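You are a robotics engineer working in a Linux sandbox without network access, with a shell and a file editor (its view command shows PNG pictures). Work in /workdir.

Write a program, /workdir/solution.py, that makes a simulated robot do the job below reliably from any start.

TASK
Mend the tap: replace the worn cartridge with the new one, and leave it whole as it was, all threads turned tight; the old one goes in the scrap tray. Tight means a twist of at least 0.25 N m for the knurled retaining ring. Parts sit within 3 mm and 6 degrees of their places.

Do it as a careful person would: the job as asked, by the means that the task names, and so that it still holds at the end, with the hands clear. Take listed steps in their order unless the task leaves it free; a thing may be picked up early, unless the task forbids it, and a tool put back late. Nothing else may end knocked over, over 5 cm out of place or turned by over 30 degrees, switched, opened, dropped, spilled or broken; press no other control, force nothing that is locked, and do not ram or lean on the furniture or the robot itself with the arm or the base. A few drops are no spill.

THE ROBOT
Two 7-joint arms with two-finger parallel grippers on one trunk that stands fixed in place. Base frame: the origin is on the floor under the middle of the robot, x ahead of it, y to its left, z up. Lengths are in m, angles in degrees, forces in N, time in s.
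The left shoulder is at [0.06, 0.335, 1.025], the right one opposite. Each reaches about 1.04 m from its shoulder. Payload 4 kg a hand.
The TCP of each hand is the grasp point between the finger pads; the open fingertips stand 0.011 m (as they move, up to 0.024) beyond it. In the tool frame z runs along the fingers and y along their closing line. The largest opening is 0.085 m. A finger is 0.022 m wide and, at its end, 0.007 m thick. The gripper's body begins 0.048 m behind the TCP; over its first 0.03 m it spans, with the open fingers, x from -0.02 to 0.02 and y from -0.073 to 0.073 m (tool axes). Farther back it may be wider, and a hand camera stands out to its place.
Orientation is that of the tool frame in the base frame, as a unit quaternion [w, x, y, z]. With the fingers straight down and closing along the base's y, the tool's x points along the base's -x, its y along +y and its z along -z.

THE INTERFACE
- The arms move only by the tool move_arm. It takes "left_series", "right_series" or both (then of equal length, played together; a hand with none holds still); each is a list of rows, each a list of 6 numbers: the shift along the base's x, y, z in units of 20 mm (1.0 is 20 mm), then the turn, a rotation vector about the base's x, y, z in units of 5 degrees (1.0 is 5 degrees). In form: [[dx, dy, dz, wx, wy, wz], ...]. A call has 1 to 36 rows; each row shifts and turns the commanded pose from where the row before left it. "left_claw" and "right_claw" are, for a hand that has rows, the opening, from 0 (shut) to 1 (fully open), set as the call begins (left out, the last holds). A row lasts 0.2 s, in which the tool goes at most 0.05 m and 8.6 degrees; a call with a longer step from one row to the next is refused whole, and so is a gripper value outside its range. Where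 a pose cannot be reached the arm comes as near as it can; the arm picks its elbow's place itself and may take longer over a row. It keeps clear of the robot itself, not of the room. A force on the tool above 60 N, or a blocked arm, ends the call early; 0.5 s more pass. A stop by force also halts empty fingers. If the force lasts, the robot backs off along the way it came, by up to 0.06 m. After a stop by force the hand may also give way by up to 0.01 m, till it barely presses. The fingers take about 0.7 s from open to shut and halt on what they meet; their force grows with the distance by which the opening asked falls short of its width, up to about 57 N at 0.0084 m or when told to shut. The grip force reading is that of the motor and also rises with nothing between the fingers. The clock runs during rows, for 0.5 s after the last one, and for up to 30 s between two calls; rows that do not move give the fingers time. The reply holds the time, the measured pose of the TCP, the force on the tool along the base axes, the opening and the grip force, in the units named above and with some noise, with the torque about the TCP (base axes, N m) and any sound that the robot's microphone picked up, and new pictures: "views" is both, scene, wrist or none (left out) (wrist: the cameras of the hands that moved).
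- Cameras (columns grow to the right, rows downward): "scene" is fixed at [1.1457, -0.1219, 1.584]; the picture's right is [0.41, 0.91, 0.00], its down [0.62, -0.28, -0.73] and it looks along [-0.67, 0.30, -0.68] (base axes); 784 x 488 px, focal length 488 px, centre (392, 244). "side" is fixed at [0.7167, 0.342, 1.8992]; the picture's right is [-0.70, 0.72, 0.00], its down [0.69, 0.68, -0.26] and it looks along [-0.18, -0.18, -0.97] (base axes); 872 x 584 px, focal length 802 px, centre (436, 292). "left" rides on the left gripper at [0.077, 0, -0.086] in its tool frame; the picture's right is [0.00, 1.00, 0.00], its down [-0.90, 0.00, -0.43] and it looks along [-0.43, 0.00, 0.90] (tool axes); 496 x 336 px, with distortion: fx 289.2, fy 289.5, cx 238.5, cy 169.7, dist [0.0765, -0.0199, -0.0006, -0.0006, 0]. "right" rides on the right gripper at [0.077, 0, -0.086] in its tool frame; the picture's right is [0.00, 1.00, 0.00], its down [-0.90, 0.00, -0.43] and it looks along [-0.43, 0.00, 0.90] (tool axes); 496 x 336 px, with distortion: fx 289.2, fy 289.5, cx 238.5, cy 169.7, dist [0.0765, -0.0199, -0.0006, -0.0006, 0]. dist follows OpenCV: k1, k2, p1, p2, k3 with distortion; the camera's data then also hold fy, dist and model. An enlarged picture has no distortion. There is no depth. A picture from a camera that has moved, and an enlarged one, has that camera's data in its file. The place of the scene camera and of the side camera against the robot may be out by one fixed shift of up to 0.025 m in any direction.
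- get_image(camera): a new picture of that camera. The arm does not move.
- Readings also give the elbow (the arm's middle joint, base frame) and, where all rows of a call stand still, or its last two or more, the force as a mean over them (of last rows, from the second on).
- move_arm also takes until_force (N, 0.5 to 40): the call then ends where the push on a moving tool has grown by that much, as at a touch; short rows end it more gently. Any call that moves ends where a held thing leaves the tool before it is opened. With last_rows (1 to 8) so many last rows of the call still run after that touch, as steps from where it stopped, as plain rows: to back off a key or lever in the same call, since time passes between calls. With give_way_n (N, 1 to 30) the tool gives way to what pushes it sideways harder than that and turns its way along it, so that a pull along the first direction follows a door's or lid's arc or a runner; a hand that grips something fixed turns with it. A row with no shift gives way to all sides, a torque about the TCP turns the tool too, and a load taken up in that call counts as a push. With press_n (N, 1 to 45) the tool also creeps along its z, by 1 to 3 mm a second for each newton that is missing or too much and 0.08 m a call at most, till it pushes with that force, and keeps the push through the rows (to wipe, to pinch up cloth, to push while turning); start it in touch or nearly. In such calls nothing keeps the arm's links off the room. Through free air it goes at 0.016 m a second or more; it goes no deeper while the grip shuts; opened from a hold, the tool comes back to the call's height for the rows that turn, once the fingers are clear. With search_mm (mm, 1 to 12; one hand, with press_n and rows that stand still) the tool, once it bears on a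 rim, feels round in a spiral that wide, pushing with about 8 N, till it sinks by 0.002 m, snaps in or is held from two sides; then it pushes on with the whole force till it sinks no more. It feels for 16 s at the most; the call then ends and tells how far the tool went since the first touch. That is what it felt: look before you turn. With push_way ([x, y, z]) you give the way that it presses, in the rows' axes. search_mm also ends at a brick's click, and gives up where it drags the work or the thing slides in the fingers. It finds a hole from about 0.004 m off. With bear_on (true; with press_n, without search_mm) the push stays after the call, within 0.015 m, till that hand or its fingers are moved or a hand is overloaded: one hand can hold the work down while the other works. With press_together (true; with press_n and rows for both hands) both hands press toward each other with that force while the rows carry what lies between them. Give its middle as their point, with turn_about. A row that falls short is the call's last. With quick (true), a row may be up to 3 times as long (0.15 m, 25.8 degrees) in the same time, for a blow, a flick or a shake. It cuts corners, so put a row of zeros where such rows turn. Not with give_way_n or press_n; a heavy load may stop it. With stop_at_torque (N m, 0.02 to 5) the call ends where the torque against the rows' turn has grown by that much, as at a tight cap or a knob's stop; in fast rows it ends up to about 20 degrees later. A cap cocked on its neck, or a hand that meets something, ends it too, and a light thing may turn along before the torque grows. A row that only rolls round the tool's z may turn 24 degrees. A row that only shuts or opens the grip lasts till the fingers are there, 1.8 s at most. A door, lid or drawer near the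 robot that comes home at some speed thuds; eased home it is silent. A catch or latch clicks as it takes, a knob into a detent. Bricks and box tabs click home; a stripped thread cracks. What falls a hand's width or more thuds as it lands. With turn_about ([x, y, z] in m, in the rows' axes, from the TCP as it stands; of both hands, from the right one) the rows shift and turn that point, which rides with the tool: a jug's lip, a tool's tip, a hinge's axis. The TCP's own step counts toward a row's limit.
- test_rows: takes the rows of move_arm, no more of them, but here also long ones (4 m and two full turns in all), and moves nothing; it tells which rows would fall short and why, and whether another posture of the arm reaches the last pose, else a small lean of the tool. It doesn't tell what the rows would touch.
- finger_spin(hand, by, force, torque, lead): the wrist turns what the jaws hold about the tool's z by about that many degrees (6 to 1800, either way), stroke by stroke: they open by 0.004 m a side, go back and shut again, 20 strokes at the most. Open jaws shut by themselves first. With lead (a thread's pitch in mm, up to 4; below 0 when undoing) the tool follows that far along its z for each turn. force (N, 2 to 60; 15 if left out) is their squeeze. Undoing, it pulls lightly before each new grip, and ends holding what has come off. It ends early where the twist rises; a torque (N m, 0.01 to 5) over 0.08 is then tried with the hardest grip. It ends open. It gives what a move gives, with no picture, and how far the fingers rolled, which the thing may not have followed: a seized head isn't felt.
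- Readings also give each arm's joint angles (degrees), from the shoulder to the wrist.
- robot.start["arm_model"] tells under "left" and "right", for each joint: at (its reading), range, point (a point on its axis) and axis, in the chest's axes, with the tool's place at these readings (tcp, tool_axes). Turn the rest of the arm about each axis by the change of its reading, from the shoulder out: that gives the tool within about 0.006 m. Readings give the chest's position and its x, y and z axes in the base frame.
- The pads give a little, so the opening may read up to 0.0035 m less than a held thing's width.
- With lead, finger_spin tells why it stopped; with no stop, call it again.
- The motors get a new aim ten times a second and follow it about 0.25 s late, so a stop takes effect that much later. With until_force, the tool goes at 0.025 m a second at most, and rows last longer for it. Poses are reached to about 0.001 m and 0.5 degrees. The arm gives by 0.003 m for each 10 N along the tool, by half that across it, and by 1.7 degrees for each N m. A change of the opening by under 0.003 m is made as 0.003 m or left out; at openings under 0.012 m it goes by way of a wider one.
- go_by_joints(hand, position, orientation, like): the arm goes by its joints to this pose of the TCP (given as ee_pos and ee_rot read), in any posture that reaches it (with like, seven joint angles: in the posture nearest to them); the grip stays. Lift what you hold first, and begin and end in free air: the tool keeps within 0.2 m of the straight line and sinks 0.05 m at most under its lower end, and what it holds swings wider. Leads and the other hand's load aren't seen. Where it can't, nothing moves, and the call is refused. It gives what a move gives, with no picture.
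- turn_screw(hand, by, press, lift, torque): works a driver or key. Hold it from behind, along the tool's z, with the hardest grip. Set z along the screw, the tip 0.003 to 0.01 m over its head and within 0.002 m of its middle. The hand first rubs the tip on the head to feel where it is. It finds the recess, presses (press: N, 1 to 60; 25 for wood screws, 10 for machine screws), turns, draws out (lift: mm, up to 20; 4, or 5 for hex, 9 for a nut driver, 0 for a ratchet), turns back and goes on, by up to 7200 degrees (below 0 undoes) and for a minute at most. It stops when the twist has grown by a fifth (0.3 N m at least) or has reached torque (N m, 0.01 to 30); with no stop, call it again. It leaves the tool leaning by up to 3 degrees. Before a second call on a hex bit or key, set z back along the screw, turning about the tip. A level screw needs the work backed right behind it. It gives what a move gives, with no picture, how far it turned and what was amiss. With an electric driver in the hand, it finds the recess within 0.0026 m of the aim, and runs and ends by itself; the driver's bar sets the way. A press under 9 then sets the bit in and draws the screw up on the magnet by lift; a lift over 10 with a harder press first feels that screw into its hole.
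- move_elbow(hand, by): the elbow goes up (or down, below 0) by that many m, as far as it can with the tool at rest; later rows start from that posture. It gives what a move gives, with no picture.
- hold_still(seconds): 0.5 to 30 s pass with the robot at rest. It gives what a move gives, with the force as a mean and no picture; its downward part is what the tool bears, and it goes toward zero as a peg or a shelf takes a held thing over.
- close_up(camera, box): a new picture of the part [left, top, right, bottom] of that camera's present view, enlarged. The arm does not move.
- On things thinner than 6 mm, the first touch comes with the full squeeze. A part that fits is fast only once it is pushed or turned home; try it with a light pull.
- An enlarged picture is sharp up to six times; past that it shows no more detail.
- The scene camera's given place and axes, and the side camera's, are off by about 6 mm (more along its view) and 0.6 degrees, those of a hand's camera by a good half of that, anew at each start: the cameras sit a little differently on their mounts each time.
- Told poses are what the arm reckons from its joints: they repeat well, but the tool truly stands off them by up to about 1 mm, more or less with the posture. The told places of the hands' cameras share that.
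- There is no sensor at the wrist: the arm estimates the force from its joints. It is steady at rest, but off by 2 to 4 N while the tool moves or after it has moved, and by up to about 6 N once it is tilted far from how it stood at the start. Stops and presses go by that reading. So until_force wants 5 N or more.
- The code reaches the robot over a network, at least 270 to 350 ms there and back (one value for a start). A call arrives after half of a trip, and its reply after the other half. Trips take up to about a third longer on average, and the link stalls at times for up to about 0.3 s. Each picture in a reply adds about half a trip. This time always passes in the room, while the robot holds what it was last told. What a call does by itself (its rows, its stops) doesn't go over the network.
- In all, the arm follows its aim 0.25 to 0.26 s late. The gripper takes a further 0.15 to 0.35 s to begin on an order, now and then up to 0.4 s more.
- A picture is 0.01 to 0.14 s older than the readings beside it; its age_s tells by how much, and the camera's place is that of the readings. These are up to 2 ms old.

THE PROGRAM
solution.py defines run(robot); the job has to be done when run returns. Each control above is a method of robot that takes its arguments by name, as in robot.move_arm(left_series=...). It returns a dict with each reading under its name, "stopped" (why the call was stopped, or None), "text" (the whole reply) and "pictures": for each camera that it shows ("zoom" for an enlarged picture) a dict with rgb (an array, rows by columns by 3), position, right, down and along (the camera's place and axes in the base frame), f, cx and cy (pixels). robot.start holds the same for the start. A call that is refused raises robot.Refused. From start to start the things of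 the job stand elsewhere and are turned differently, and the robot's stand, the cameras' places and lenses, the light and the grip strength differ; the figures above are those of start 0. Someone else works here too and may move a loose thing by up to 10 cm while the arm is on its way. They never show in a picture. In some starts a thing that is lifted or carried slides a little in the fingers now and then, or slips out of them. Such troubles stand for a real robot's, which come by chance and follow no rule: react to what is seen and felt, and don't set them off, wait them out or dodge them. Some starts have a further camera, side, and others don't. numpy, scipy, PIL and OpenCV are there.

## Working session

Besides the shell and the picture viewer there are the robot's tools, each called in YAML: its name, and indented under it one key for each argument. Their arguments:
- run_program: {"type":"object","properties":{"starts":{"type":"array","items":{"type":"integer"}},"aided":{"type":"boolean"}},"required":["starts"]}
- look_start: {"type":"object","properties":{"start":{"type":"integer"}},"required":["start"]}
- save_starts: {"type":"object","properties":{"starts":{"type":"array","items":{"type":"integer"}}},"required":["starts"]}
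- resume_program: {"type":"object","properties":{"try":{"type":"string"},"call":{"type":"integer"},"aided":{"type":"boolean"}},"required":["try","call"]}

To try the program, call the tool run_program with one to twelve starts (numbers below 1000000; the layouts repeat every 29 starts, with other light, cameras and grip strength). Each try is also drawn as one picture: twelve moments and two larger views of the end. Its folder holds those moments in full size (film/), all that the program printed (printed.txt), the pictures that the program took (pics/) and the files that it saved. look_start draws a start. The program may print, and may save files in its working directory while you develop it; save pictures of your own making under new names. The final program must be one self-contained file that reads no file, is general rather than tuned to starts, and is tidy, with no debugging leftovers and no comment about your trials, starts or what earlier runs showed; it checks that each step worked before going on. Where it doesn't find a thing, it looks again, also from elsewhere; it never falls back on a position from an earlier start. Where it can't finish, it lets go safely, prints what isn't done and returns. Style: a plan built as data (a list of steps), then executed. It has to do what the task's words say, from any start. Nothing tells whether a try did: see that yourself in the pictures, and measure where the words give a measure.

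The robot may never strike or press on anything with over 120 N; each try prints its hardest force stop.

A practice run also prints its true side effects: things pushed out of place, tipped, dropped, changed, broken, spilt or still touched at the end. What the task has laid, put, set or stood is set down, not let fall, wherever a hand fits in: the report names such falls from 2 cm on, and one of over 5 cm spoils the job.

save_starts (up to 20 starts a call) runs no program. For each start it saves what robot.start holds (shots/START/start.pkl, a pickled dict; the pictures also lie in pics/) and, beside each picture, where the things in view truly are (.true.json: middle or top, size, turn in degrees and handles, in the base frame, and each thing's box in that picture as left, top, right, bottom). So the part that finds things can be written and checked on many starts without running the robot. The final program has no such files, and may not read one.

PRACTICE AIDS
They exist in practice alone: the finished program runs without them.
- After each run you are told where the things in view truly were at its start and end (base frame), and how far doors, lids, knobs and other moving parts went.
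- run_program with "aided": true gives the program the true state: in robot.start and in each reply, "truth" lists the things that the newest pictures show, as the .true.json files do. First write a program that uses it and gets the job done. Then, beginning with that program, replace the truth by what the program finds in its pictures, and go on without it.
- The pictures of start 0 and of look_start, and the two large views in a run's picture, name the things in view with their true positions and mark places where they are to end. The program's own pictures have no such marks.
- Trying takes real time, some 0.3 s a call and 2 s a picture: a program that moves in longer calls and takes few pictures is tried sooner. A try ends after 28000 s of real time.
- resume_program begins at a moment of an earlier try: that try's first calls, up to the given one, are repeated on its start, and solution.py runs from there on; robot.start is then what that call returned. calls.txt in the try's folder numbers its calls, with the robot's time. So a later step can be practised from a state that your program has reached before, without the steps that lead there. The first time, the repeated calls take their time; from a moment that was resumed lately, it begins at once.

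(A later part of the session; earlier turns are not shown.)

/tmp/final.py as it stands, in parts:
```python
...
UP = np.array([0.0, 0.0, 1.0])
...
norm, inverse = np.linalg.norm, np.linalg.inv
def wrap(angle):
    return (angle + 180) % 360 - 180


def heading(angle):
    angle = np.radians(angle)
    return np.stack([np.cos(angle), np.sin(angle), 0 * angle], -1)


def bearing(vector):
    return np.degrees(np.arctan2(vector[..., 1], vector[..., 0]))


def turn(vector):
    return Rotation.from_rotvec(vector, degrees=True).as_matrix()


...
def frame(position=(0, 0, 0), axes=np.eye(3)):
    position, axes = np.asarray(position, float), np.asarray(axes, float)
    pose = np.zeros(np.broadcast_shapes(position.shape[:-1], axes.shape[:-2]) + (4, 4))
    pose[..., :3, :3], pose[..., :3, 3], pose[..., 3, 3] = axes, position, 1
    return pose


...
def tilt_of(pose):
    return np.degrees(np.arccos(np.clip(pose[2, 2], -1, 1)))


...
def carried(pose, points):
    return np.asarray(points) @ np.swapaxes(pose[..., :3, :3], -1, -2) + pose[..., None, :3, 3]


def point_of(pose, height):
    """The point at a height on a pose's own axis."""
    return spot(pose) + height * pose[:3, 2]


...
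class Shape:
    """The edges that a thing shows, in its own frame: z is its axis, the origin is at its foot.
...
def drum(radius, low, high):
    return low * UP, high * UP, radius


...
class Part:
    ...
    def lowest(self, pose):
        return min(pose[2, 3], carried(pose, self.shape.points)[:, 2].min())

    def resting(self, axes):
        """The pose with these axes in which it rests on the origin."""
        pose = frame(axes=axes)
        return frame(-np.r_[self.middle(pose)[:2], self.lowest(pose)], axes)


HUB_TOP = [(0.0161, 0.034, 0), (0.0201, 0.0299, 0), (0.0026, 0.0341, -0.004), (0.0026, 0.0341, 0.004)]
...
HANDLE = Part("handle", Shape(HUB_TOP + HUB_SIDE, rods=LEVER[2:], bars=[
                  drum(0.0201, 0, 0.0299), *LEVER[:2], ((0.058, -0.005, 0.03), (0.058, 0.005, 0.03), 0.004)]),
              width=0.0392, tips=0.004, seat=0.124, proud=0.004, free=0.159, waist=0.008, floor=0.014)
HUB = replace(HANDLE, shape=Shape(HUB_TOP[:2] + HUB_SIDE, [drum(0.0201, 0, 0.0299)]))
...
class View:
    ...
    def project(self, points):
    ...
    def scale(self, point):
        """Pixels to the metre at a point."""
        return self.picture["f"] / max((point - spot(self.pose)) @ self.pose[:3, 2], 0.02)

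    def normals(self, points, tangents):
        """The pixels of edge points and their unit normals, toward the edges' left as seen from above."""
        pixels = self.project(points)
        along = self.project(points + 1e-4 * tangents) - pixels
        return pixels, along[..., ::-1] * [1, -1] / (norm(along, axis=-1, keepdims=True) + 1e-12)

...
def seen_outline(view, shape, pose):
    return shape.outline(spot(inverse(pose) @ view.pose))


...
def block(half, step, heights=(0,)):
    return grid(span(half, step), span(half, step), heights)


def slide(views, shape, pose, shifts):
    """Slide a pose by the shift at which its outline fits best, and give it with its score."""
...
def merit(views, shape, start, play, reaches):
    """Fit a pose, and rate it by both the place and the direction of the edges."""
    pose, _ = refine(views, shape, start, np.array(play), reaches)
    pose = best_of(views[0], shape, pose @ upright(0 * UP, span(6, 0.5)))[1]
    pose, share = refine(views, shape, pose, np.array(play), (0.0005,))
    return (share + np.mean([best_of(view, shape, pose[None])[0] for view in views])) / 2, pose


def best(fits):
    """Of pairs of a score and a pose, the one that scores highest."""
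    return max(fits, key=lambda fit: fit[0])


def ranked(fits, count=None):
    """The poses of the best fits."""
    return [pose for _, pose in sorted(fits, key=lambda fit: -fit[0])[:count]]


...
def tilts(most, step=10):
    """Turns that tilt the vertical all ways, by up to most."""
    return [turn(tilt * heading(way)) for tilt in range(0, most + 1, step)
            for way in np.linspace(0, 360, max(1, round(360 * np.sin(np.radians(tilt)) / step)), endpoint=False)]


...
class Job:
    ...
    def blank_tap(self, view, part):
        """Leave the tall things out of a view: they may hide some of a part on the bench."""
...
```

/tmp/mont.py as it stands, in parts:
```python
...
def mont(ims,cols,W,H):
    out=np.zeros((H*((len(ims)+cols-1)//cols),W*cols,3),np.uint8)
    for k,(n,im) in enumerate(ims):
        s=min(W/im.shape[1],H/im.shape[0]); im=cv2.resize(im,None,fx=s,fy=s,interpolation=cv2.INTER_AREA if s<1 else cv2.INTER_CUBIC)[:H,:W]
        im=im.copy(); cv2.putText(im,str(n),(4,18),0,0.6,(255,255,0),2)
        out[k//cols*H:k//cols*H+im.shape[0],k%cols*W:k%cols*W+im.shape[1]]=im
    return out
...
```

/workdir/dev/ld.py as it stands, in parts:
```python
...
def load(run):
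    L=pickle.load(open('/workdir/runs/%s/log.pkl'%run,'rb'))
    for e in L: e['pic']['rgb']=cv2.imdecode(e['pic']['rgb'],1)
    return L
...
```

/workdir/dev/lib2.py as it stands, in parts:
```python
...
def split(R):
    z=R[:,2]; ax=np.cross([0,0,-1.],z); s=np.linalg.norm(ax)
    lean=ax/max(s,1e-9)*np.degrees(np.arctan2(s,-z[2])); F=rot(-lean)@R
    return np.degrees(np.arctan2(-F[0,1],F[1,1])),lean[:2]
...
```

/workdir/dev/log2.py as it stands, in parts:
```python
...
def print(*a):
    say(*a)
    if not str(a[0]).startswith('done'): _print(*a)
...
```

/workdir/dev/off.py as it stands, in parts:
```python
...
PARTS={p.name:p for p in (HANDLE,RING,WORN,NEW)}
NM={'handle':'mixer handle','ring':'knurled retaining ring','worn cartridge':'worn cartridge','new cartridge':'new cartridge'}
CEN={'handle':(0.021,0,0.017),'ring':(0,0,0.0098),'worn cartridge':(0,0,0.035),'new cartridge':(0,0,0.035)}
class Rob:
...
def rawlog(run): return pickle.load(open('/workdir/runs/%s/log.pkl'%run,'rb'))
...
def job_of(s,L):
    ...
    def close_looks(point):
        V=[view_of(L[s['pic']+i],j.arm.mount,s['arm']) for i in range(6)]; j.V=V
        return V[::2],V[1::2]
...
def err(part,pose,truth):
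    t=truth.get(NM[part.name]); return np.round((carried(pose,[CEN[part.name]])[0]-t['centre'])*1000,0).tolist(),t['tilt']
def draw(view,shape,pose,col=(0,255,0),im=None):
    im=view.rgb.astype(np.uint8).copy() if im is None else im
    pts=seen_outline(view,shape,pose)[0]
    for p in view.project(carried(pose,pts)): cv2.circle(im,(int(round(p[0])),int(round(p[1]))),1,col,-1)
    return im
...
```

```bash
cd /workdir && cat > /tmp/l1.py <<'E'
import sys,glob,os; sys.path[:0]=['/workdir/dev']
from off import *
for f in sorted(glob.glob('/workdir/runs/*/searches.pkl')):
    run=f.split('/')[-2]; S=pickle.load(open(f,'rb'))
    for k,s in enumerate(S):
        part=PARTS[s['part']]; t=s['truth'].get(NM[part.name])
        d=-1 if s['place'] is None else norm((s['place']-t['centre'])[:2])*1000
        e,tt=err(part,s['result'][1],s['truth'])
        if part is HANDLE or (d<45 and norm(e)>4): print(run,k,s['kind'][9:] or 'bench',part.name[:4],'d %.0f'%d,'sc %.2f'%s['result'][0],'err %.0f tilt %.0f/%d z %.3f'%(norm(e),tilt_of(s['result'][1]),tt,t['centre'][2]))
E
python /tmp/l1.py
```

```text
031_start38 1 bench worn d 15 sc 0.26 err 27 tilt 90/67 z 0.883
031_start38 5 bench worn d 16 sc 0.25 err 27 tilt 90/67 z 0.883
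031_start38 9 bench worn d 17 sc 0.25 err 21 tilt 3/67 z 0.883
031_start38 13 bench worn d 15 sc 0.25 err 15 tilt 89/67 z 0.883
031_start38 17 bench worn d 15 sc 0.26 err 27 tilt 91/67 z 0.883
031_start38 21 bench worn d 15 sc 0.27 err 12 tilt 86/67 z 0.883
031_start38 25 bench worn d 17 sc 0.24 err 15 tilt 84/67 z 0.883
031_start38 29 bench worn d 15 sc 0.25 err 13 tilt 89/67 z 0.883
031_start38 33 bench worn d 15 sc 0.26 err 14 tilt 88/67 z 0.883
031_start38 37 bench worn d 13 sc 0.26 err 12 tilt 87/67 z 0.883
031_start38 41 bench worn d 17 sc 0.26 err 16 tilt 86/67 z 0.883
031_start44 0 bench hand d 612 sc 0.03 err 1059 tilt 174/90 z 0.016
032_start35 0 bench hand d 12 sc 0.42 err 28 tilt 88/90 z 0.870
032_start35 1 bench hand d 38 sc 0.43 err 15 tilt 90/90 z 0.870
032_start35 2 on_tap hand d -1 sc 0.29 err 168 tilt 41/90 z 0.870
032_start35 3 bench hand d 7 sc 0.36 err 11 tilt 83/90 z 0.870
032_start35 4 bench hand d 55 sc 0.26 err 15 tilt 100/90 z 0.870
032_start35 5 bench hand d 44 sc 0.30 err 21 tilt 98/90 z 0.870
032_start35 6 on_tap hand d -1 sc 0.26 err 168 tilt 43/90 z 0.870
032_start35 7 bench hand d 9 sc 0.44 err 10 tilt 83/90 z 0.870
032_start35 8 bench hand d 41 sc 0.35 err 18 tilt 91/90 z 0.870
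032_start35 9 bench hand d 57 sc 0.34 err 23 tilt 118/90 z 0.870
032_start35 10 on_tap hand d -1 sc 0.22 err 173 tilt 33/90 z 0.870
032_start35 11 bench hand d 9 sc 0.32 err 15 tilt 88/90 z 0.870
032_start35 12 bench hand d 41 sc 0.40 err 15 tilt 91/90 z 0.870
032_start35 13 bench hand d 57 sc 0.35 err 23 tilt 117/90 z 0.870
032_start35 14 on_tap hand d -1 sc 0.28 err 173 tilt 33/90 z 0.870
032_start35 15 bench hand d 10 sc 0.35 err 24 tilt 86/90 z 0.870
032_start35 16 bench hand d 41 sc 0.30 err 20 tilt 96/90 z 0.870
032_start35 17 bench hand d 56 sc 0.28 err 41 tilt 112/90 z 0.870
032_start35 18 on_tap hand d -1 sc 0.24 err 169 tilt 44/90 z 0.870
032_start35 19 bench hand d 9 sc 0.32 err 23 tilt 87/90 z 0.870
032_start35 20 bench hand d 41 sc 0.45 err 15 tilt 90/90 z 0.870
032_start35 21 bench hand d 57 sc 0.36 err 22 tilt 118/90 z 0.870
032_start39 0 bench hand d 21 sc 0.64 err 1 tilt 179/180 z 0.879
032_start39 1 bench hand d 19 sc 0.51 err 2 tilt 87/90 z 0.866
032_start39 2 bench hand d 32 sc 0.30 err 13 tilt 89/90 z 0.866
032_start39 3 bench hand d 47 sc 0.27 err 17 tilt 123/90 z 0.866
032_start39 4 on_tap ring d -1 sc 0.29 err 155 tilt 3/0 z 0.860
032_start39 9 on_tap ring d -1 sc 0.31 err 139 tilt 7/180 z 0.860
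032_start39 12 on_tap hand d -1 sc 0.68 err 0 tilt 50/50 z 0.998
032_start39 13 bench hand d 17 sc 0.33 err 18 tilt 83/90 z 0.866
032_start39 14 bench hand d 251 sc 0.30 err 223 tilt 92/90 z 0.866
032_start39 15 bench hand d 227 sc 0.28 err 225 tilt 92/90 z 0.866
032_start39 16 bench hand d 37 sc 0.29 err 31 tilt 103/90 z 0.866
032_start39 17 bench hand d 17 sc 0.33 err 20 tilt 102/90 z 0.866
032_start39 18 bench hand d 251 sc 0.29 err 263 tilt 82/90 z 0.866
032_start39 19 bench hand d 227 sc 0.27 err 225 tilt 92/90 z 0.866
032_start39 20 bench hand d 37 sc 0.30 err 30 tilt 103/90 z 0.866
032_start39 21 bench hand d 17 sc 0.35 err 19 tilt 83/90 z 0.866
032_start39 22 bench hand d 251 sc 0.29 err 224 tilt 92/90 z 0.866
032_start39 23 bench hand d 227 sc 0.27 err 224 tilt 92/90 z 0.866
032_start39 24 bench hand d 37 sc 0.33 err 30 tilt 103/90 z 0.866
032_start39 25 bench hand d 17 sc 0.39 err 20 tilt 100/90 z 0.866
032_start39 26 bench hand d 251 sc 0.30 err 224 tilt 92/90 z 0.866
032_start39 27 bench hand d 227 sc 0.29 err 225 tilt 92/90 z 0.866
032_start39 28 bench hand d 37 sc 0.33 err 43 tilt 77/90 z 0.866
032_start39 29 bench hand d 13 sc 0.41 err 20 tilt 100/90 z 0.866
032_start39 30 bench hand d 253 sc 0.30 err 278 tilt 109/90 z 0.866
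032_start39 31 bench hand d 346 sc 0.34 err 349 tilt 62/90 z 0.866
032_start39 32 bench hand d 235 sc 0.32 err 222 tilt 94/90 z 0.866
032_start40 0 bench hand d 17 sc 0.36 err 35 tilt 117/0 z 0.867
032_start40 1 bench hand d 33 sc 0.60 err 2 tilt 3/0 z 0.867
032_start40 2 bench hand d 114 sc 0.06 err 160 tilt 83/0 z 0.867
032_start42 0 bench hand d 19 sc 0.62 err 1 tilt 126/128 z 0.890
032_start42 1 bench hand d 6 sc 0.35 err 3 tilt 78/88 z 0.891
032_start42 2 bench hand d 45 sc 0.22 err 33 tilt 93/88 z 0.891
032_start42 3 bench hand d 93 sc 0.11 err 130 tilt 160/88 z 0.891
032_start42 4 bench hand d 570 sc 0.12 err 537 tilt 157/88 z 0.891
032_start42 5 bench hand d 3 sc 0.56 err 1 tilt 88/88 z 0.891
032_start42 6 bench hand d 47 sc 0.21 err 17 tilt 166/88 z 0.891
032_start42 7 bench hand d 93 sc 0.14 err 136 tilt 92/88 z 0.891
032_start42 8 bench hand d 570 sc 0.14 err 554 tilt 94/88 z 0.891
032_start42 9 bench hand d 2 sc 0.26 err 30 tilt 158/88 z 0.891
032_start42 10 bench hand d 184 sc 0.12 err 167 tilt 95/88 z 0.891
032_start42 11 bench hand d 2 sc 0.47 err 1 tilt 85/88 z 0.891
032_start42 12 bench hand d 185 sc 0.13 err 156 tilt 158/88 z 0.891
032_start42 13 bench hand d 222 sc 0.03 err 218 tilt 84/88 z 0.891
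032_start42 14 on_tap ring d -1 sc 0.31 err 190 tilt 38/8 z 0.864
032_start45 0 bench hand d 20 sc 0.68 err 1 tilt 162/162 z 0.874
032_start45 1 bench hand d 20 sc 0.55 err 6 tilt 89/90 z 0.866
032_start45 2 bench hand d 31 sc 0.32 err 19 tilt 120/90 z 0.866
032_start45 3 bench hand d 205 sc 0.29 err 219 tilt 86/90 z 0.866
032_start45 4 bench hand d 222 sc 0.28 err 228 tilt 94/90 z 0.866
032_start45 5 bench hand d 22 sc 0.59 err 2 tilt 90/90 z 0.866
032_start45 6 bench hand d 29 sc 0.35 err 22 tilt 99/90 z 0.866
032_start45 7 bench hand d 217 sc 0.28 err 239 tilt 108/90 z 0.866
032_start45 8 bench hand d 234 sc 0.31 err 255 tilt 92/90 z 0.866
032_start45 9 bench hand d 17 sc 0.44 err 6 tilt 86/90 z 0.866
032_start45 10 bench hand d 131 sc 0.33 err 147 tilt 104/90 z 0.866
032_start45 11 bench hand d 178 sc 0.30 err 171 tilt 79/90 z 0.866
032_start45 12 bench hand d 226 sc 0.27 err 227 tilt 89/90 z 0.866
032_start45 13 on_tap ring d -1 sc 0.34 err 179 tilt 25/169 z 0.864
032_start45 19 bench hand d 24 sc 0.37 err 6 tilt 90/90 z 0.866
032_start45 20 bench hand d 29 sc 0.36 err 23 tilt 93/90 z 0.866
032_start45 21 bench hand d 51 sc 0.41 err 79 tilt 86/90 z 0.866
032_start45 22 bench hand d 74 sc 0.19 err 54 tilt 67/90 z 0.866
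032_start45 23 bench hand d 16 sc 0.39 err 24 tilt 93/90 z 0.866
032_start45 24 bench hand d 37 sc 0.32 err 25 tilt 168/90 z 0.866
032_start45 25 bench hand d 52 sc 0.33 err 49 tilt 87/90 z 0.866
032_start45 26 bench hand d 66 sc 0.20 err 50 tilt 64/90 z 0.866
032_start45 27 bench hand d 6 sc 0.41 err 22 tilt 98/90 z 0.866
032_start45 28 bench hand d 48 sc 0.28 err 9 tilt 161/90 z 0.866
032_start45 29 bench hand d 44 sc 0.39 err 9 tilt 87/90 z 0.866
032_start45 30 bench hand d 55 sc 0.35 err 23 tilt 100/90 z 0.866
032_start45 31 bench hand d 7 sc 0.49 err 3 tilt 90/90 z 0.866
032_start45 32 bench hand d 46 sc 0.32 err 20 tilt 149/90 z 0.866
032_start45 33 bench hand d 43 sc 0.39 err 5 tilt 87/90 z 0.866
032_start45 34 bench hand d 57 sc 0.31 err 34 tilt 109/90 z 0.866
032_start45 35 bench hand d 16 sc 0.43 err 42 tilt 94/90 z 0.866
032_start45 36 bench hand d 37 sc 0.34 err 16 tilt 73/90 z 0.866
032_start45 37 bench hand d 54 sc 0.37 err 75 tilt 86/90 z 0.866
032_start45 38 bench hand d 66 sc 0.23 err 37 tilt 64/90 z 0.866
032_start45 39 bench hand d 16 sc 0.47 err 5 tilt 89/90 z 0.866
032_start45 40 bench hand d 37 sc 0.33 err 24 tilt 109/90 z 0.866
032_start45 41 bench hand d 52 sc 0.35 err 66 tilt 86/90 z 0.866
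032_start45 42 bench hand d 66 sc 0.19 err 37 tilt 66/90 z 0.866
```

```bash
cd /workdir && cat > /tmp/l2.py <<'E'
import sys,glob,os; sys.path[:0]=['/workdir/dev']
from off import *
ims=[];lab=[]
for a in sys.argv[1:]:
    run,ks=a.split(':'); L=rawlog(run); S=pickle.load(open(f'/workdir/runs/{run}/searches.pkl','rb'))
    for k in map(int,ks.split(',')):
        s=S[k]; j=job_of(s,L); V,C=j.close_looks(None); part=PARTS[s['part']]
        for v in C:
            j.blank_tap(v,part); im=(v.rgb*(0.6+0.4*v.clear[...,None])).astype(np.uint8); ims.append(im)
        lab+=['%s %d'%(run,k),'','']
mont(ims,6,'/tmp/v/m.png',lab,W=320,H=217)
E
python /tmp/l2.py 032_start35:0,3,7 032_start39:13,29 032_start42:9 032_start45:19,23,27,35 032_start40:0 031_start38:1
```

```text
(no output)
```

View /tmp/v/m.png

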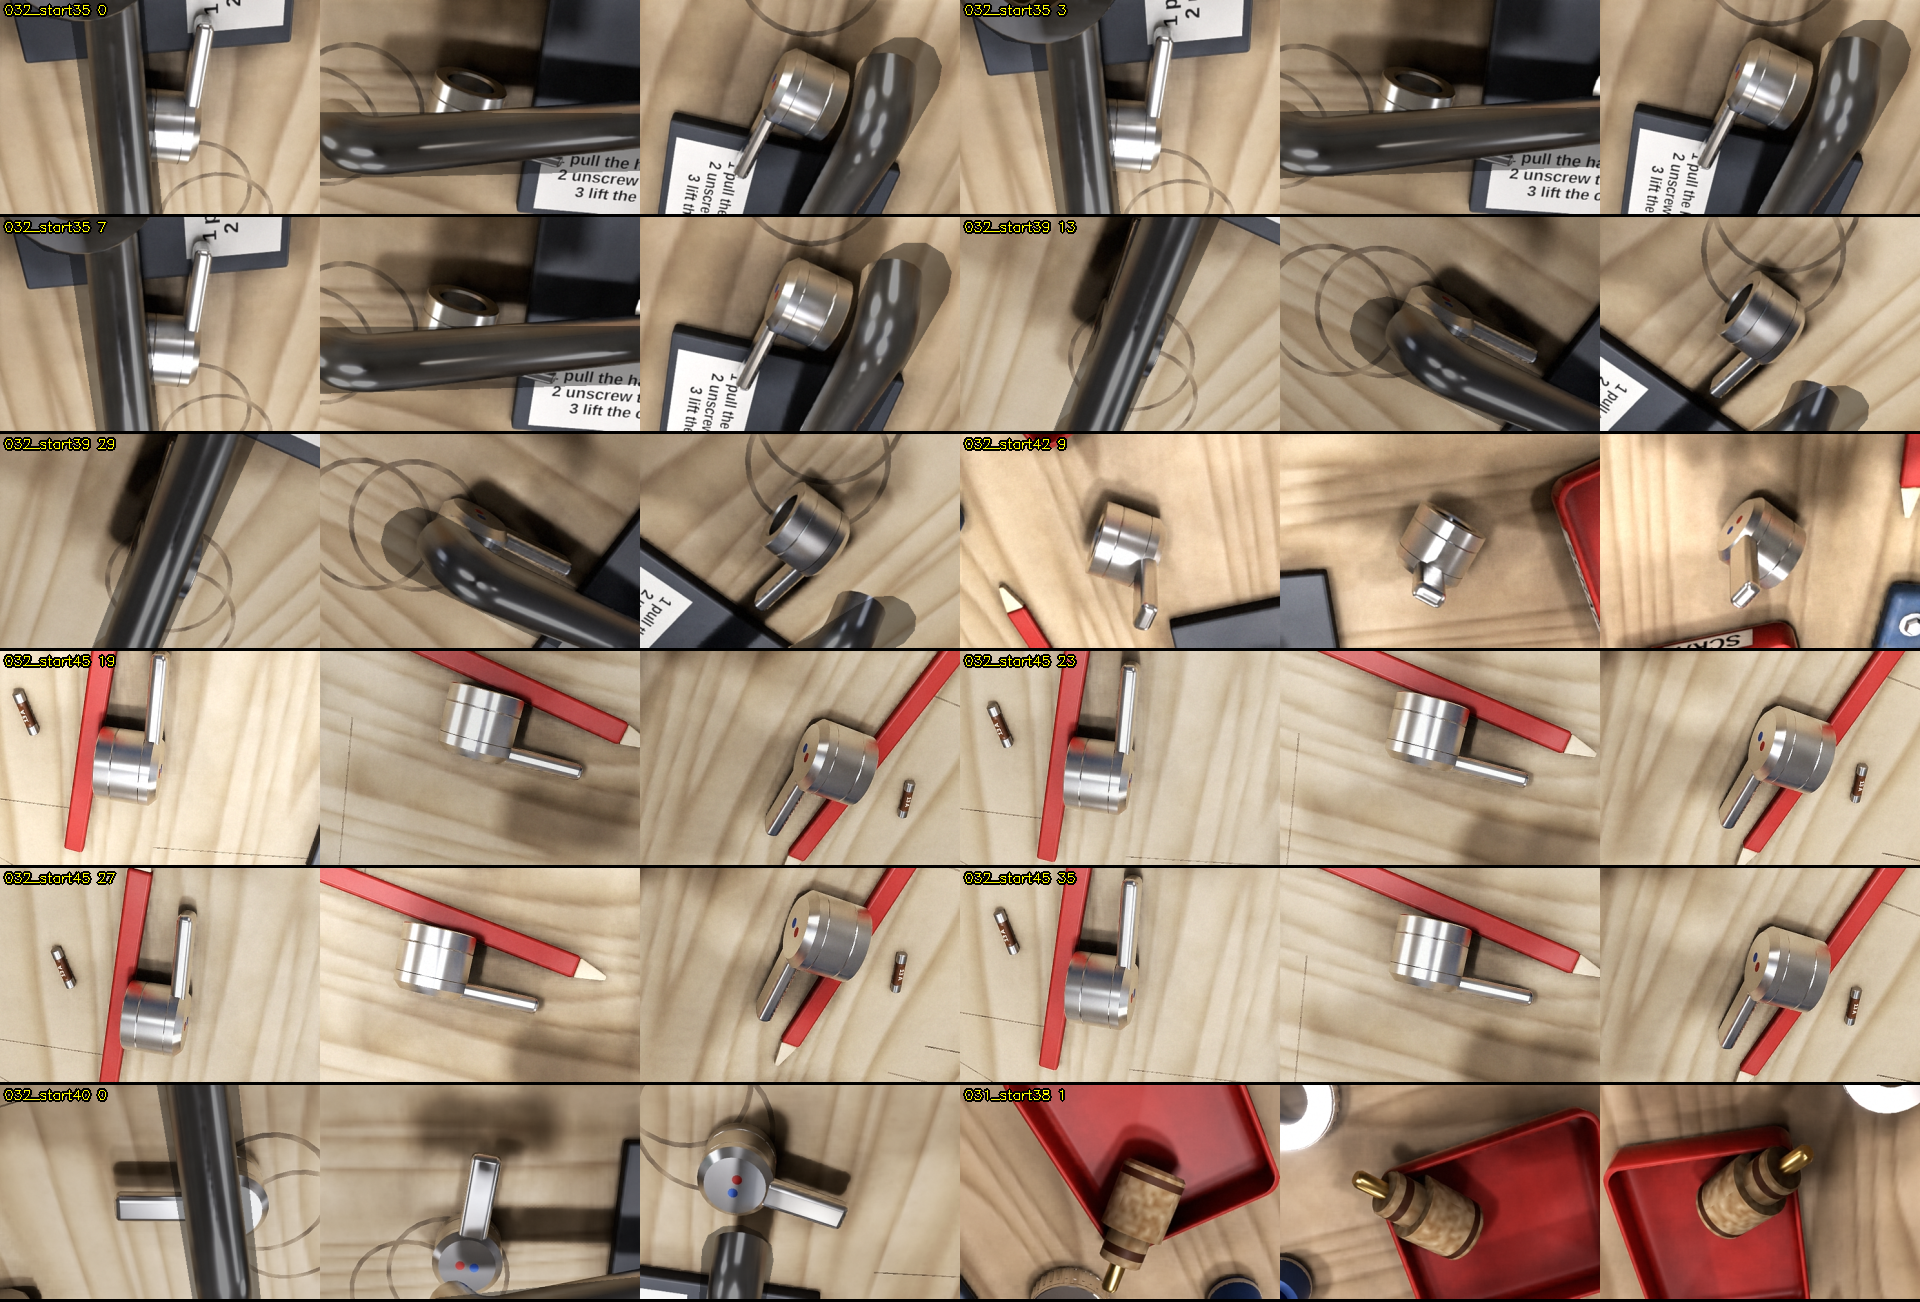

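```bash
cd /workdir && cat > /tmp/ref.py <<'E'
import sys,glob,os; sys.path[:0]=['/workdir/dev']
from off import *
out=[]
for f in sorted(glob.glob('/workdir/runs/03[12]*/searches.pkl')):
    run=f.split('/')[-2]; S=pickle.load(open(f,'rb')); L=None; seen={}
    for k,s in enumerate(S):
        part=PARTS[s['part']]; t=s['truth'].get(NM[part.name])
        if s['place'] is None: continue
        d=norm((s['place']-t['centre'])[:2])*1000
        key=(part.name,tuple(np.round(t['centre'],2)),tuple(np.round(s['place'][:2]*100)))
        seen[key]=seen.get(key,0)+1
        if seen[key]>1: continue
        L=L or rawlog(run)
        e=dict(run=run,k=k,s=s,d=d,pics=[L[s['pic']+i] for i in range(6)],start=L[0]['reply'],ref=None)
        out.append(e)
print(len(out),[(n,sum(e['s']['part']==n and e['d']<35 for e in out),sum(e['s']['part']==n and e['d']>60 for e in out)) for n in PARTS])
pickle.dump(out,open('/workdir/dev/bench.pkl','wb'))
E
python /tmp/ref.py; ls -la dev/bench.pkl
```

```text
84 [('handle', np.int64(22), np.int64(20)), ('ring', np.int64(10), np.int64(0)), ('worn cartridge', np.int64(5), np.int64(5)), ('new cartridge', np.int64(5), np.int64(1))]
-rw-r--r-- 1 agent agent 222575812 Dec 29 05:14 dev/bench.pkl
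```

```bash
cd /workdir && cat > dev/bn.py <<'E'
"""benchmark of the search on logged close looks"""
import sys,glob,os; sys.path[:0]=['/workdir/dev']
from off import *
B=pickle.load(open('/workdir/dev/bench.pkl','rb'))
REF=pickle.load(open('/workdir/dev/refs.pkl','rb')) if os.path.exists('/workdir/dev/refs.pkl') else {}
def job(e):
    s=dict(e['s'],pic=0); L=[dict(p) for p in e['pics']]
    j=job_of(s,L); return j,PARTS[s['part']],s
def blanked(e):
    j,part,s=job(e); V,C=j.close_looks(None)
    for v in V+C: j.blank_tap(v,part)
    return j,part,s,V,C
def name(e): return '%s:%d'%(e['run'].replace('start',''),e['k'])
E
cat > /tmp/ref2.py <<'E'
import sys; sys.path[:0]=['/workdir/dev']
from bn import *
R={}; ims=[]; lab=[]
for e in B:
    if e['d']>=35: continue
    j,part,s,V,C=blanked(e); t=s['truth'][NM[part.name]]; cen=np.array(t['centre'])
    fits=[]
    for way in range(0,360,6) if 3<t['tilt']<177 else [0]:
        ax=turn(t['tilt']*heading(way))
        for yaw in range(0,360,4) if part is HANDLE else [0]:
            A=ax@turn(yaw*UP)
            if part is HANDLE and abs(wrap(bearing(A[:,0])-t['yaw']-180))>(5 if abs(A[2,0])<0.8 else 25): continue
            p=frame(cen-A@CEN[part.name],A); fits.append(slide(V,part.shape,p,block(0.001,0.001)))
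    sc,pose=best([merit(C,part.shape,p,[0.001,0.001,0.001,2,2,2],(0.002,0.001)) for p in ranked(fits,4)])
    print(name(e),part.name,'%.2f'%sc,'tilt %.0f'%tilt_of(pose),*err(part,pose,s['truth']),'low %.1f'%(1000*(part.lowest(pose)-j.bench)),flush=True)
    R[name(e)]=pose
    if part is HANDLE: ims+=[draw(v,part.shape,pose) for v in C]; lab+=[name(e),'','']
pickle.dump(R,open('/workdir/dev/refs.pkl','wb'))
mont(ims,9,'/tmp/v/m.png',lab,W=220,H=149)
E
python /tmp/ref2.py
```

```text
031_38:1 worn cartridge 0.81 tilt 67 [-0.0, -0.0, 1.0] 67 low 4.6
032_35:0 handle 0.30 tilt 89 [-1.0, -2.0, -4.0] 90 low -6.8
032_38:1 worn cartridge 0.75 tilt 90 [-0.0, -0.0, -0.0] 90 low -0.1
032_38:2 new cartridge 0.84 tilt 78 [-1.0, -1.0, 0.0] 78 low 0.1
032_39:0 handle 0.63 tilt 179 [0.0, -1.0, 0.0] 180 low 11.0
032_39:1 handle 0.52 tilt 90 [-0.0, -0.0, -1.0] 90 low -1.9
032_39:2 handle 0.57 tilt 89 [-1.0, -0.0, -3.0] 90 low -6.3
032_39:5 ring 0.80 tilt 0 [1.0, -0.0, 1.0] 0 low -0.1
032_39:6 worn cartridge 0.79 tilt 78 [0.0, -1.0, 1.0] 78 low 4.2
032_39:7 new cartridge 0.78 tilt 90 [0.0, -1.0, 0.0] 90 low -0.4
032_39:8 new cartridge 0.82 tilt 90 [1.0, -1.0, 1.0] 90 low -0.8
032_39:10 ring 0.77 tilt 180 [0.0, -1.0, 1.0] 180 low -0.1
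032_39:11 ring 0.68 tilt 90 [1.0, -0.0, -0.0] 90 low -0.3
032_39:13 handle 0.51 tilt 90 [0.0, -1.0, 2.0] 90 low -1.1
032_39:29 handle 0.51 tilt 90 [0.0, -0.0, 0.0] 90 low -1.3
032_40:0 handle 0.61 tilt 0 [0.0, -0.0, -1.0] 0 low -0.1
032_40:1 handle 0.61 tilt 0 [0.0, -1.0, -1.0] 0 low 0.1
032_40:3 worn cartridge 0.78 tilt 90 [0.0, -0.0, -2.0] 90 low 0.1
032_40:5 new cartridge 0.83 tilt 90 [-1.0, -0.0, -2.0] 90 low -0.0
032_40:6 ring 0.83 tilt 1 [0.0, 0.0, -1.0] 0 low -0.1
032_42:0 handle 0.59 tilt 127 [-0.0, -1.0, 0.0] 128 low -0.6
032_42:1 handle 0.51 tilt 88 [-1.0, 0.0, 0.0] 88 low -1.2
032_42:9 handle 0.47 tilt 88 [0.0, 1.0, 0.0] 88 low -1.3
032_42:15 ring 0.70 tilt 8 [-1.0, -0.0, 0.0] 8 low 0.1
032_42:16 worn cartridge 0.75 tilt 44 [-0.0, 0.0, 1.0] 44 low -0.2
032_42:17 new cartridge 0.79 tilt 81 [-1.0, 0.0, 0.0] 81 low -0.3
032_42:18 ring 0.77 tilt 1 [-0.0, -1.0, 1.0] 0 low 0.0
032_45:0 handle 0.67 tilt 162 [-0.0, 1.0, -1.0] 162 low -0.5
032_45:1 handle 0.57 tilt 89 [-1.0, 1.0, -1.0] 90 low -1.1
032_45:2 handle 0.58 tilt 89 [-1.0, 1.0, -2.0] 90 low -1.1
032_45:5 handle 0.55 tilt 90 [-0.0, 1.0, -2.0] 90 low -1.5
032_45:6 handle 0.59 tilt 90 [-0.0, 1.0, -1.0] 90 low -1.0
032_45:9 handle 0.55 tilt 90 [-0.0, 1.0, -2.0] 90 low -0.8
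032_45:14 ring 0.72 tilt 170 [-0.0, 1.0, -1.0] 169 low -0.0
032_45:15 ring 0.70 tilt 90 [-0.0, 1.0, -2.0] 90 low -1.1
032_45:16 ring 0.64 tilt 89 [-0.0, 1.0, -2.0] 90 low -0.2
032_45:18 ring 0.80 tilt 0 [-1.0, 1.0, -2.0] 0 low -0.3
032_45:19 handle 0.48 tilt 90 [-1.0, 1.0, 2.0] 90 low -1.7
032_45:20 handle 0.50 tilt 90 [0.0, 1.0, 1.0] 90 low -1.9
032_45:23 handle 0.49 tilt 91 [-0.0, 1.0, 2.0] 90 low -1.7
032_45:27 handle 0.52 tilt 90 [-1.0, 1.0, 3.0] 90 low -1.2
032_45:35 handle 0.56 tilt 89 [-1.0, 1.0, -0.0] 90 low -1.2
```

```bash
cd /workdir && cat > /tmp/v1.py <<'E'
import sys; sys.path[:0]=['/workdir/dev']
from bn import *
ims=[];lab=[]
for e in B:
    if name(e) in sys.argv[1:]:
        j,part,s,V,C=blanked(e); pose=REF[name(e)]
        for v in C:
            im=cv2.resize(v.rgb.astype(np.uint8),None,fx=2,fy=2,interpolation=cv2.INTER_CUBIC)
            px=v.project(carried(pose,seen_outline(v,part.shape,pose)[0]))
            for p in px: cv2.circle(im,(int(round(2*p[0]+.5)),int(round(2*p[1]+.5))),1,(0,255,0),-1)
            c=(px.min(0)+px.max(0)).astype(int); x0=int(np.clip(c[0]-300,0,992-600)); y0=int(np.clip(c[1]-250,0,672-500))
            ims.append(im[y0:y0+500,x0:x0+600])
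        lab+=[name(e),'','']
mont(ims,3,'/tmp/v/m.png',lab,W=600,H=500)
E
python /tmp/v1.py 032_45:27 032_39:1 032_42:9
```

```text
(no output)
```

View /tmp/v/m.png

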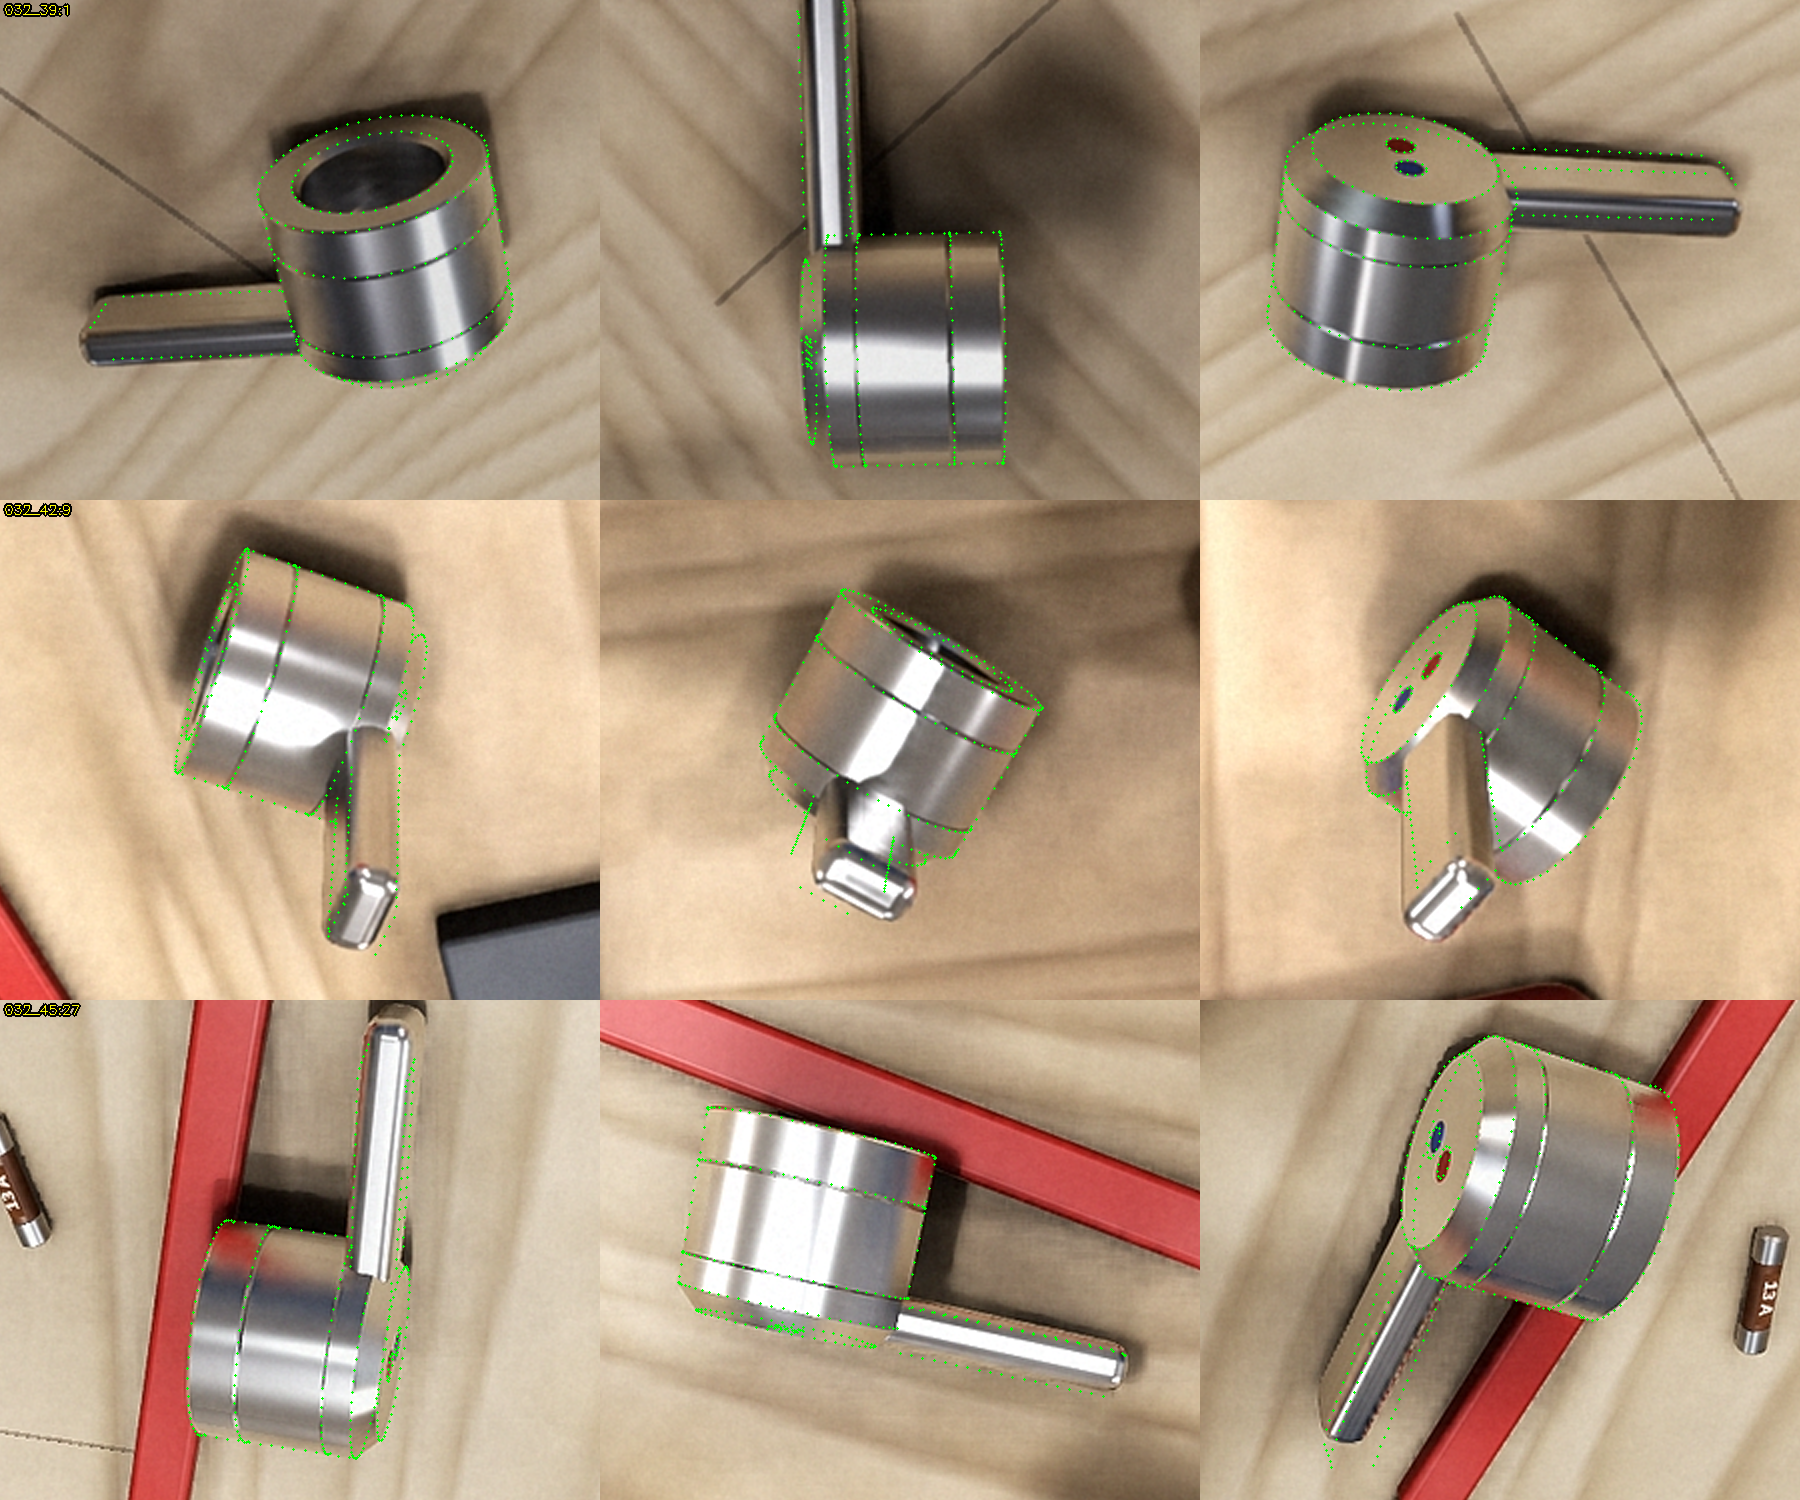

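```bash
cd /workdir && cat > /tmp/e1.py <<'E'
import sys; sys.path[:0]=['/workdir/dev']
from bn import *
K=12
def ways(view,scale,mode):
    x,y=np.moveaxis(view.grain,-1,0); r=max(1,round(mode['r']*scale)); out=[]
    mag=np.hypot(x,y)+1e-6
    for w in np.radians(np.arange(K)*360/K):
        c=np.maximum((x*np.cos(w)+y*np.sin(w))/mag,0)**mode['p']*mag**mode['m']
        c=cv2.GaussianBlur(np.float32(c),(0,0),mode['s'])
        c=cv2.dilate(c,cv2.getStructuringElement(cv2.MORPH_ELLIPSE,(2*r+1,2*r+1)))
        out.append(cv2.GaussianBlur(c,(0,0),r/2))
    out=np.array(out); out=(out-mode['sub']*out.mean(0))*view.clear
    return np.float32(out)
def slide2(views,W,shape,pose,shifts,step=2):
    tot=0;n=0
    for view,w in zip(views,W):
        p,t,_=seen_outline(view,shape,pose); p=carried(pose,p[::step]); px,nm=view.normals(p,t[::step]@pose[:3,:3].T)
        mv=view.project(p.mean(0)+shifts)-view.project(p.mean(0))
        b=np.round(2*bearing(nm)/(360/K)).astype(int)%K
        H,Wd=w.shape[1:]
        P=np.round(px).astype(np.int32); M=np.round(mv).astype(np.int32)
        X=np.clip(P[:,0]+M[:,None,0],0,Wd-1); Y=np.clip(P[:,1]+M[:,None,1],0,H-1)
        tot=tot+w.reshape(-1)[(b*H+Y)*Wd+X].sum(1); n=n+view.clear.reshape(-1)[Y*Wd+X].sum(1)*0.5+0.5*len(P)
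    sc=tot/n
    return sc.max(),frame(shifts[sc.argmax()])@pose
OLDHUB=Shape(HUB_TOP[:2]+[(0.0202,0,0)],[drum(0.0201,0,0.0299)])
MODES={'a':dict(r=0.001,p=2,m=1,s=0.8,sub=0.5),'b':dict(r=0.001,p=2,m=1,s=0.8,sub=1),'c':dict(r=0.0007,p=4,m=2,s=0.8,sub=0.5),'d':dict(r=0.0014,p=4,m=1,s=1,sub=0.7)}
sel=[e for e in B if e['s']['part']=='handle' and name(e) in REF and e['d']<26]
for e in sel[int(sys.argv[1])::2]:
    j,part,s,V,C=blanked(e); ref=REF[name(e)]; place=s['place']; out=[]
    shifts=block(0.026,0.002,[0,0.004,0.012]); T=tilts(180,15)
    for nm in ['old']+list(MODES):
        t=time.time()
        if nm=='old': fits=[slide(V,OLDHUB,frame(place)@HUB.resting(a),shifts) for a in T]
        else:
            W=[ways(v,v.scale(place),MODES[nm]) for v in C]; fits=[slide2(C,W,HUB.shape,frame(place)@HUB.resting(a),shifts) for a in T]
        fits.sort(key=lambda f:-f[0]); ok=[norm(point_of(p,.017)-point_of(ref,.017))<0.006 and p[:3,2]@ref[:3,2]>0.95 for _,p in fits]
        near=[norm(point_of(p,.017)-point_of(ref,.017))<0.01 and abs(p[:3,2]@ref[:3,2])>0.8 for _,p in fits]
        i=ok.index(True) if True in ok else -1
        out.append('%s %3d %.2f/%.2f'%(nm,i,fits[i][0] if i>=0 else 0,fits[near.index(False)][0]))
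    print('%-10s'%name(e),' | '.join(out),'%.0fs'%(time.time()-t),flush=True)
E
(python /tmp/e1.py 0 > /tmp/o0 &  python /tmp/e1.py 1 > /tmp/o1; wait); sort /tmp/o0 /tmp/o1
```

```text
032_35:0   old  -1 0.00/0.30 | a  -1 0.00/0.29 | b  -1 0.00/0.17 | c  -1 0.00/0.22 | d  -1 0.00/0.23 2s
032_39:0   old   0 0.57/0.39 | a   0 0.53/0.32 | b   0 0.39/0.21 | c   0 0.46/0.23 | d   0 0.47/0.27 2s
032_39:1   old   6 0.30/0.35 | a   0 0.39/0.32 | b   0 0.23/0.18 | c   0 0.28/0.20 | d   0 0.32/0.25 2s
032_39:13  old  -1 0.00/0.39 | a   0 0.29/0.26 | b  -1 0.00/0.17 | c   0 0.21/0.18 | d  -1 0.00/0.23 2s
032_39:29  old  -1 0.00/0.41 | a   0 0.28/0.26 | b  -1 0.00/0.17 | c   0 0.20/0.18 | d  21 0.17/0.23 2s
032_40:0   old  -1 0.00/0.28 | a  -1 0.00/0.23 | b  -1 0.00/0.14 | c  -1 0.00/0.17 | d  -1 0.00/0.19 2s
032_42:0   old   0 0.41/0.34 | a   0 0.40/0.34 | b   0 0.25/0.21 | c   0 0.27/0.23 | d   0 0.34/0.27 3s
032_42:1   old  18 0.25/0.31 | a   0 0.31/0.29 | b   0 0.17/0.15 | c   0 0.21/0.20 | d   0 0.25/0.22 2s
032_42:9   old  20 0.25/0.32 | a   0 0.32/0.29 | b   0 0.17/0.16 | c   0 0.22/0.18 | d   0 0.25/0.23 2s
032_45:0   old   1 0.43/0.36 | a   0 0.52/0.30 | b   0 0.36/0.17 | c   0 0.41/0.20 | d   0 0.44/0.24 2s
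032_45:1   old   2 0.32/0.33 | a   0 0.40/0.28 | b   0 0.23/0.15 | c   0 0.28/0.18 | d   0 0.32/0.22 3s
032_45:19  old  -1 0.00/0.33 | a   0 0.38/0.30 | b   0 0.21/0.19 | c   0 0.29/0.23 | d   0 0.31/0.26 2s
032_45:23  old  -1 0.00/0.35 | a   0 0.39/0.29 | b   0 0.23/0.18 | c   0 0.30/0.20 | d   0 0.31/0.24 2s
032_45:27  old  -1 0.00/0.41 | a   0 0.37/0.34 | b  21 0.12/0.23 | c   0 0.27/0.25 | d   0 0.30/0.28 2s
032_45:35  old   3 0.32/0.36 | a   0 0.36/0.29 | b   0 0.20/0.19 | c   0 0.26/0.21 | d   0 0.29/0.25 2s
032_45:5   old   0 0.30/0.30 | a   0 0.34/0.28 | b   0 0.19/0.15 | c   0 0.24/0.16 | d   0 0.28/0.22 3s
032_45:9   old   0 0.39/0.32 | a   0 0.41/0.31 | b   0 0.24/0.16 | c   0 0.32/0.20 | d   0 0.33/0.24 3s
```

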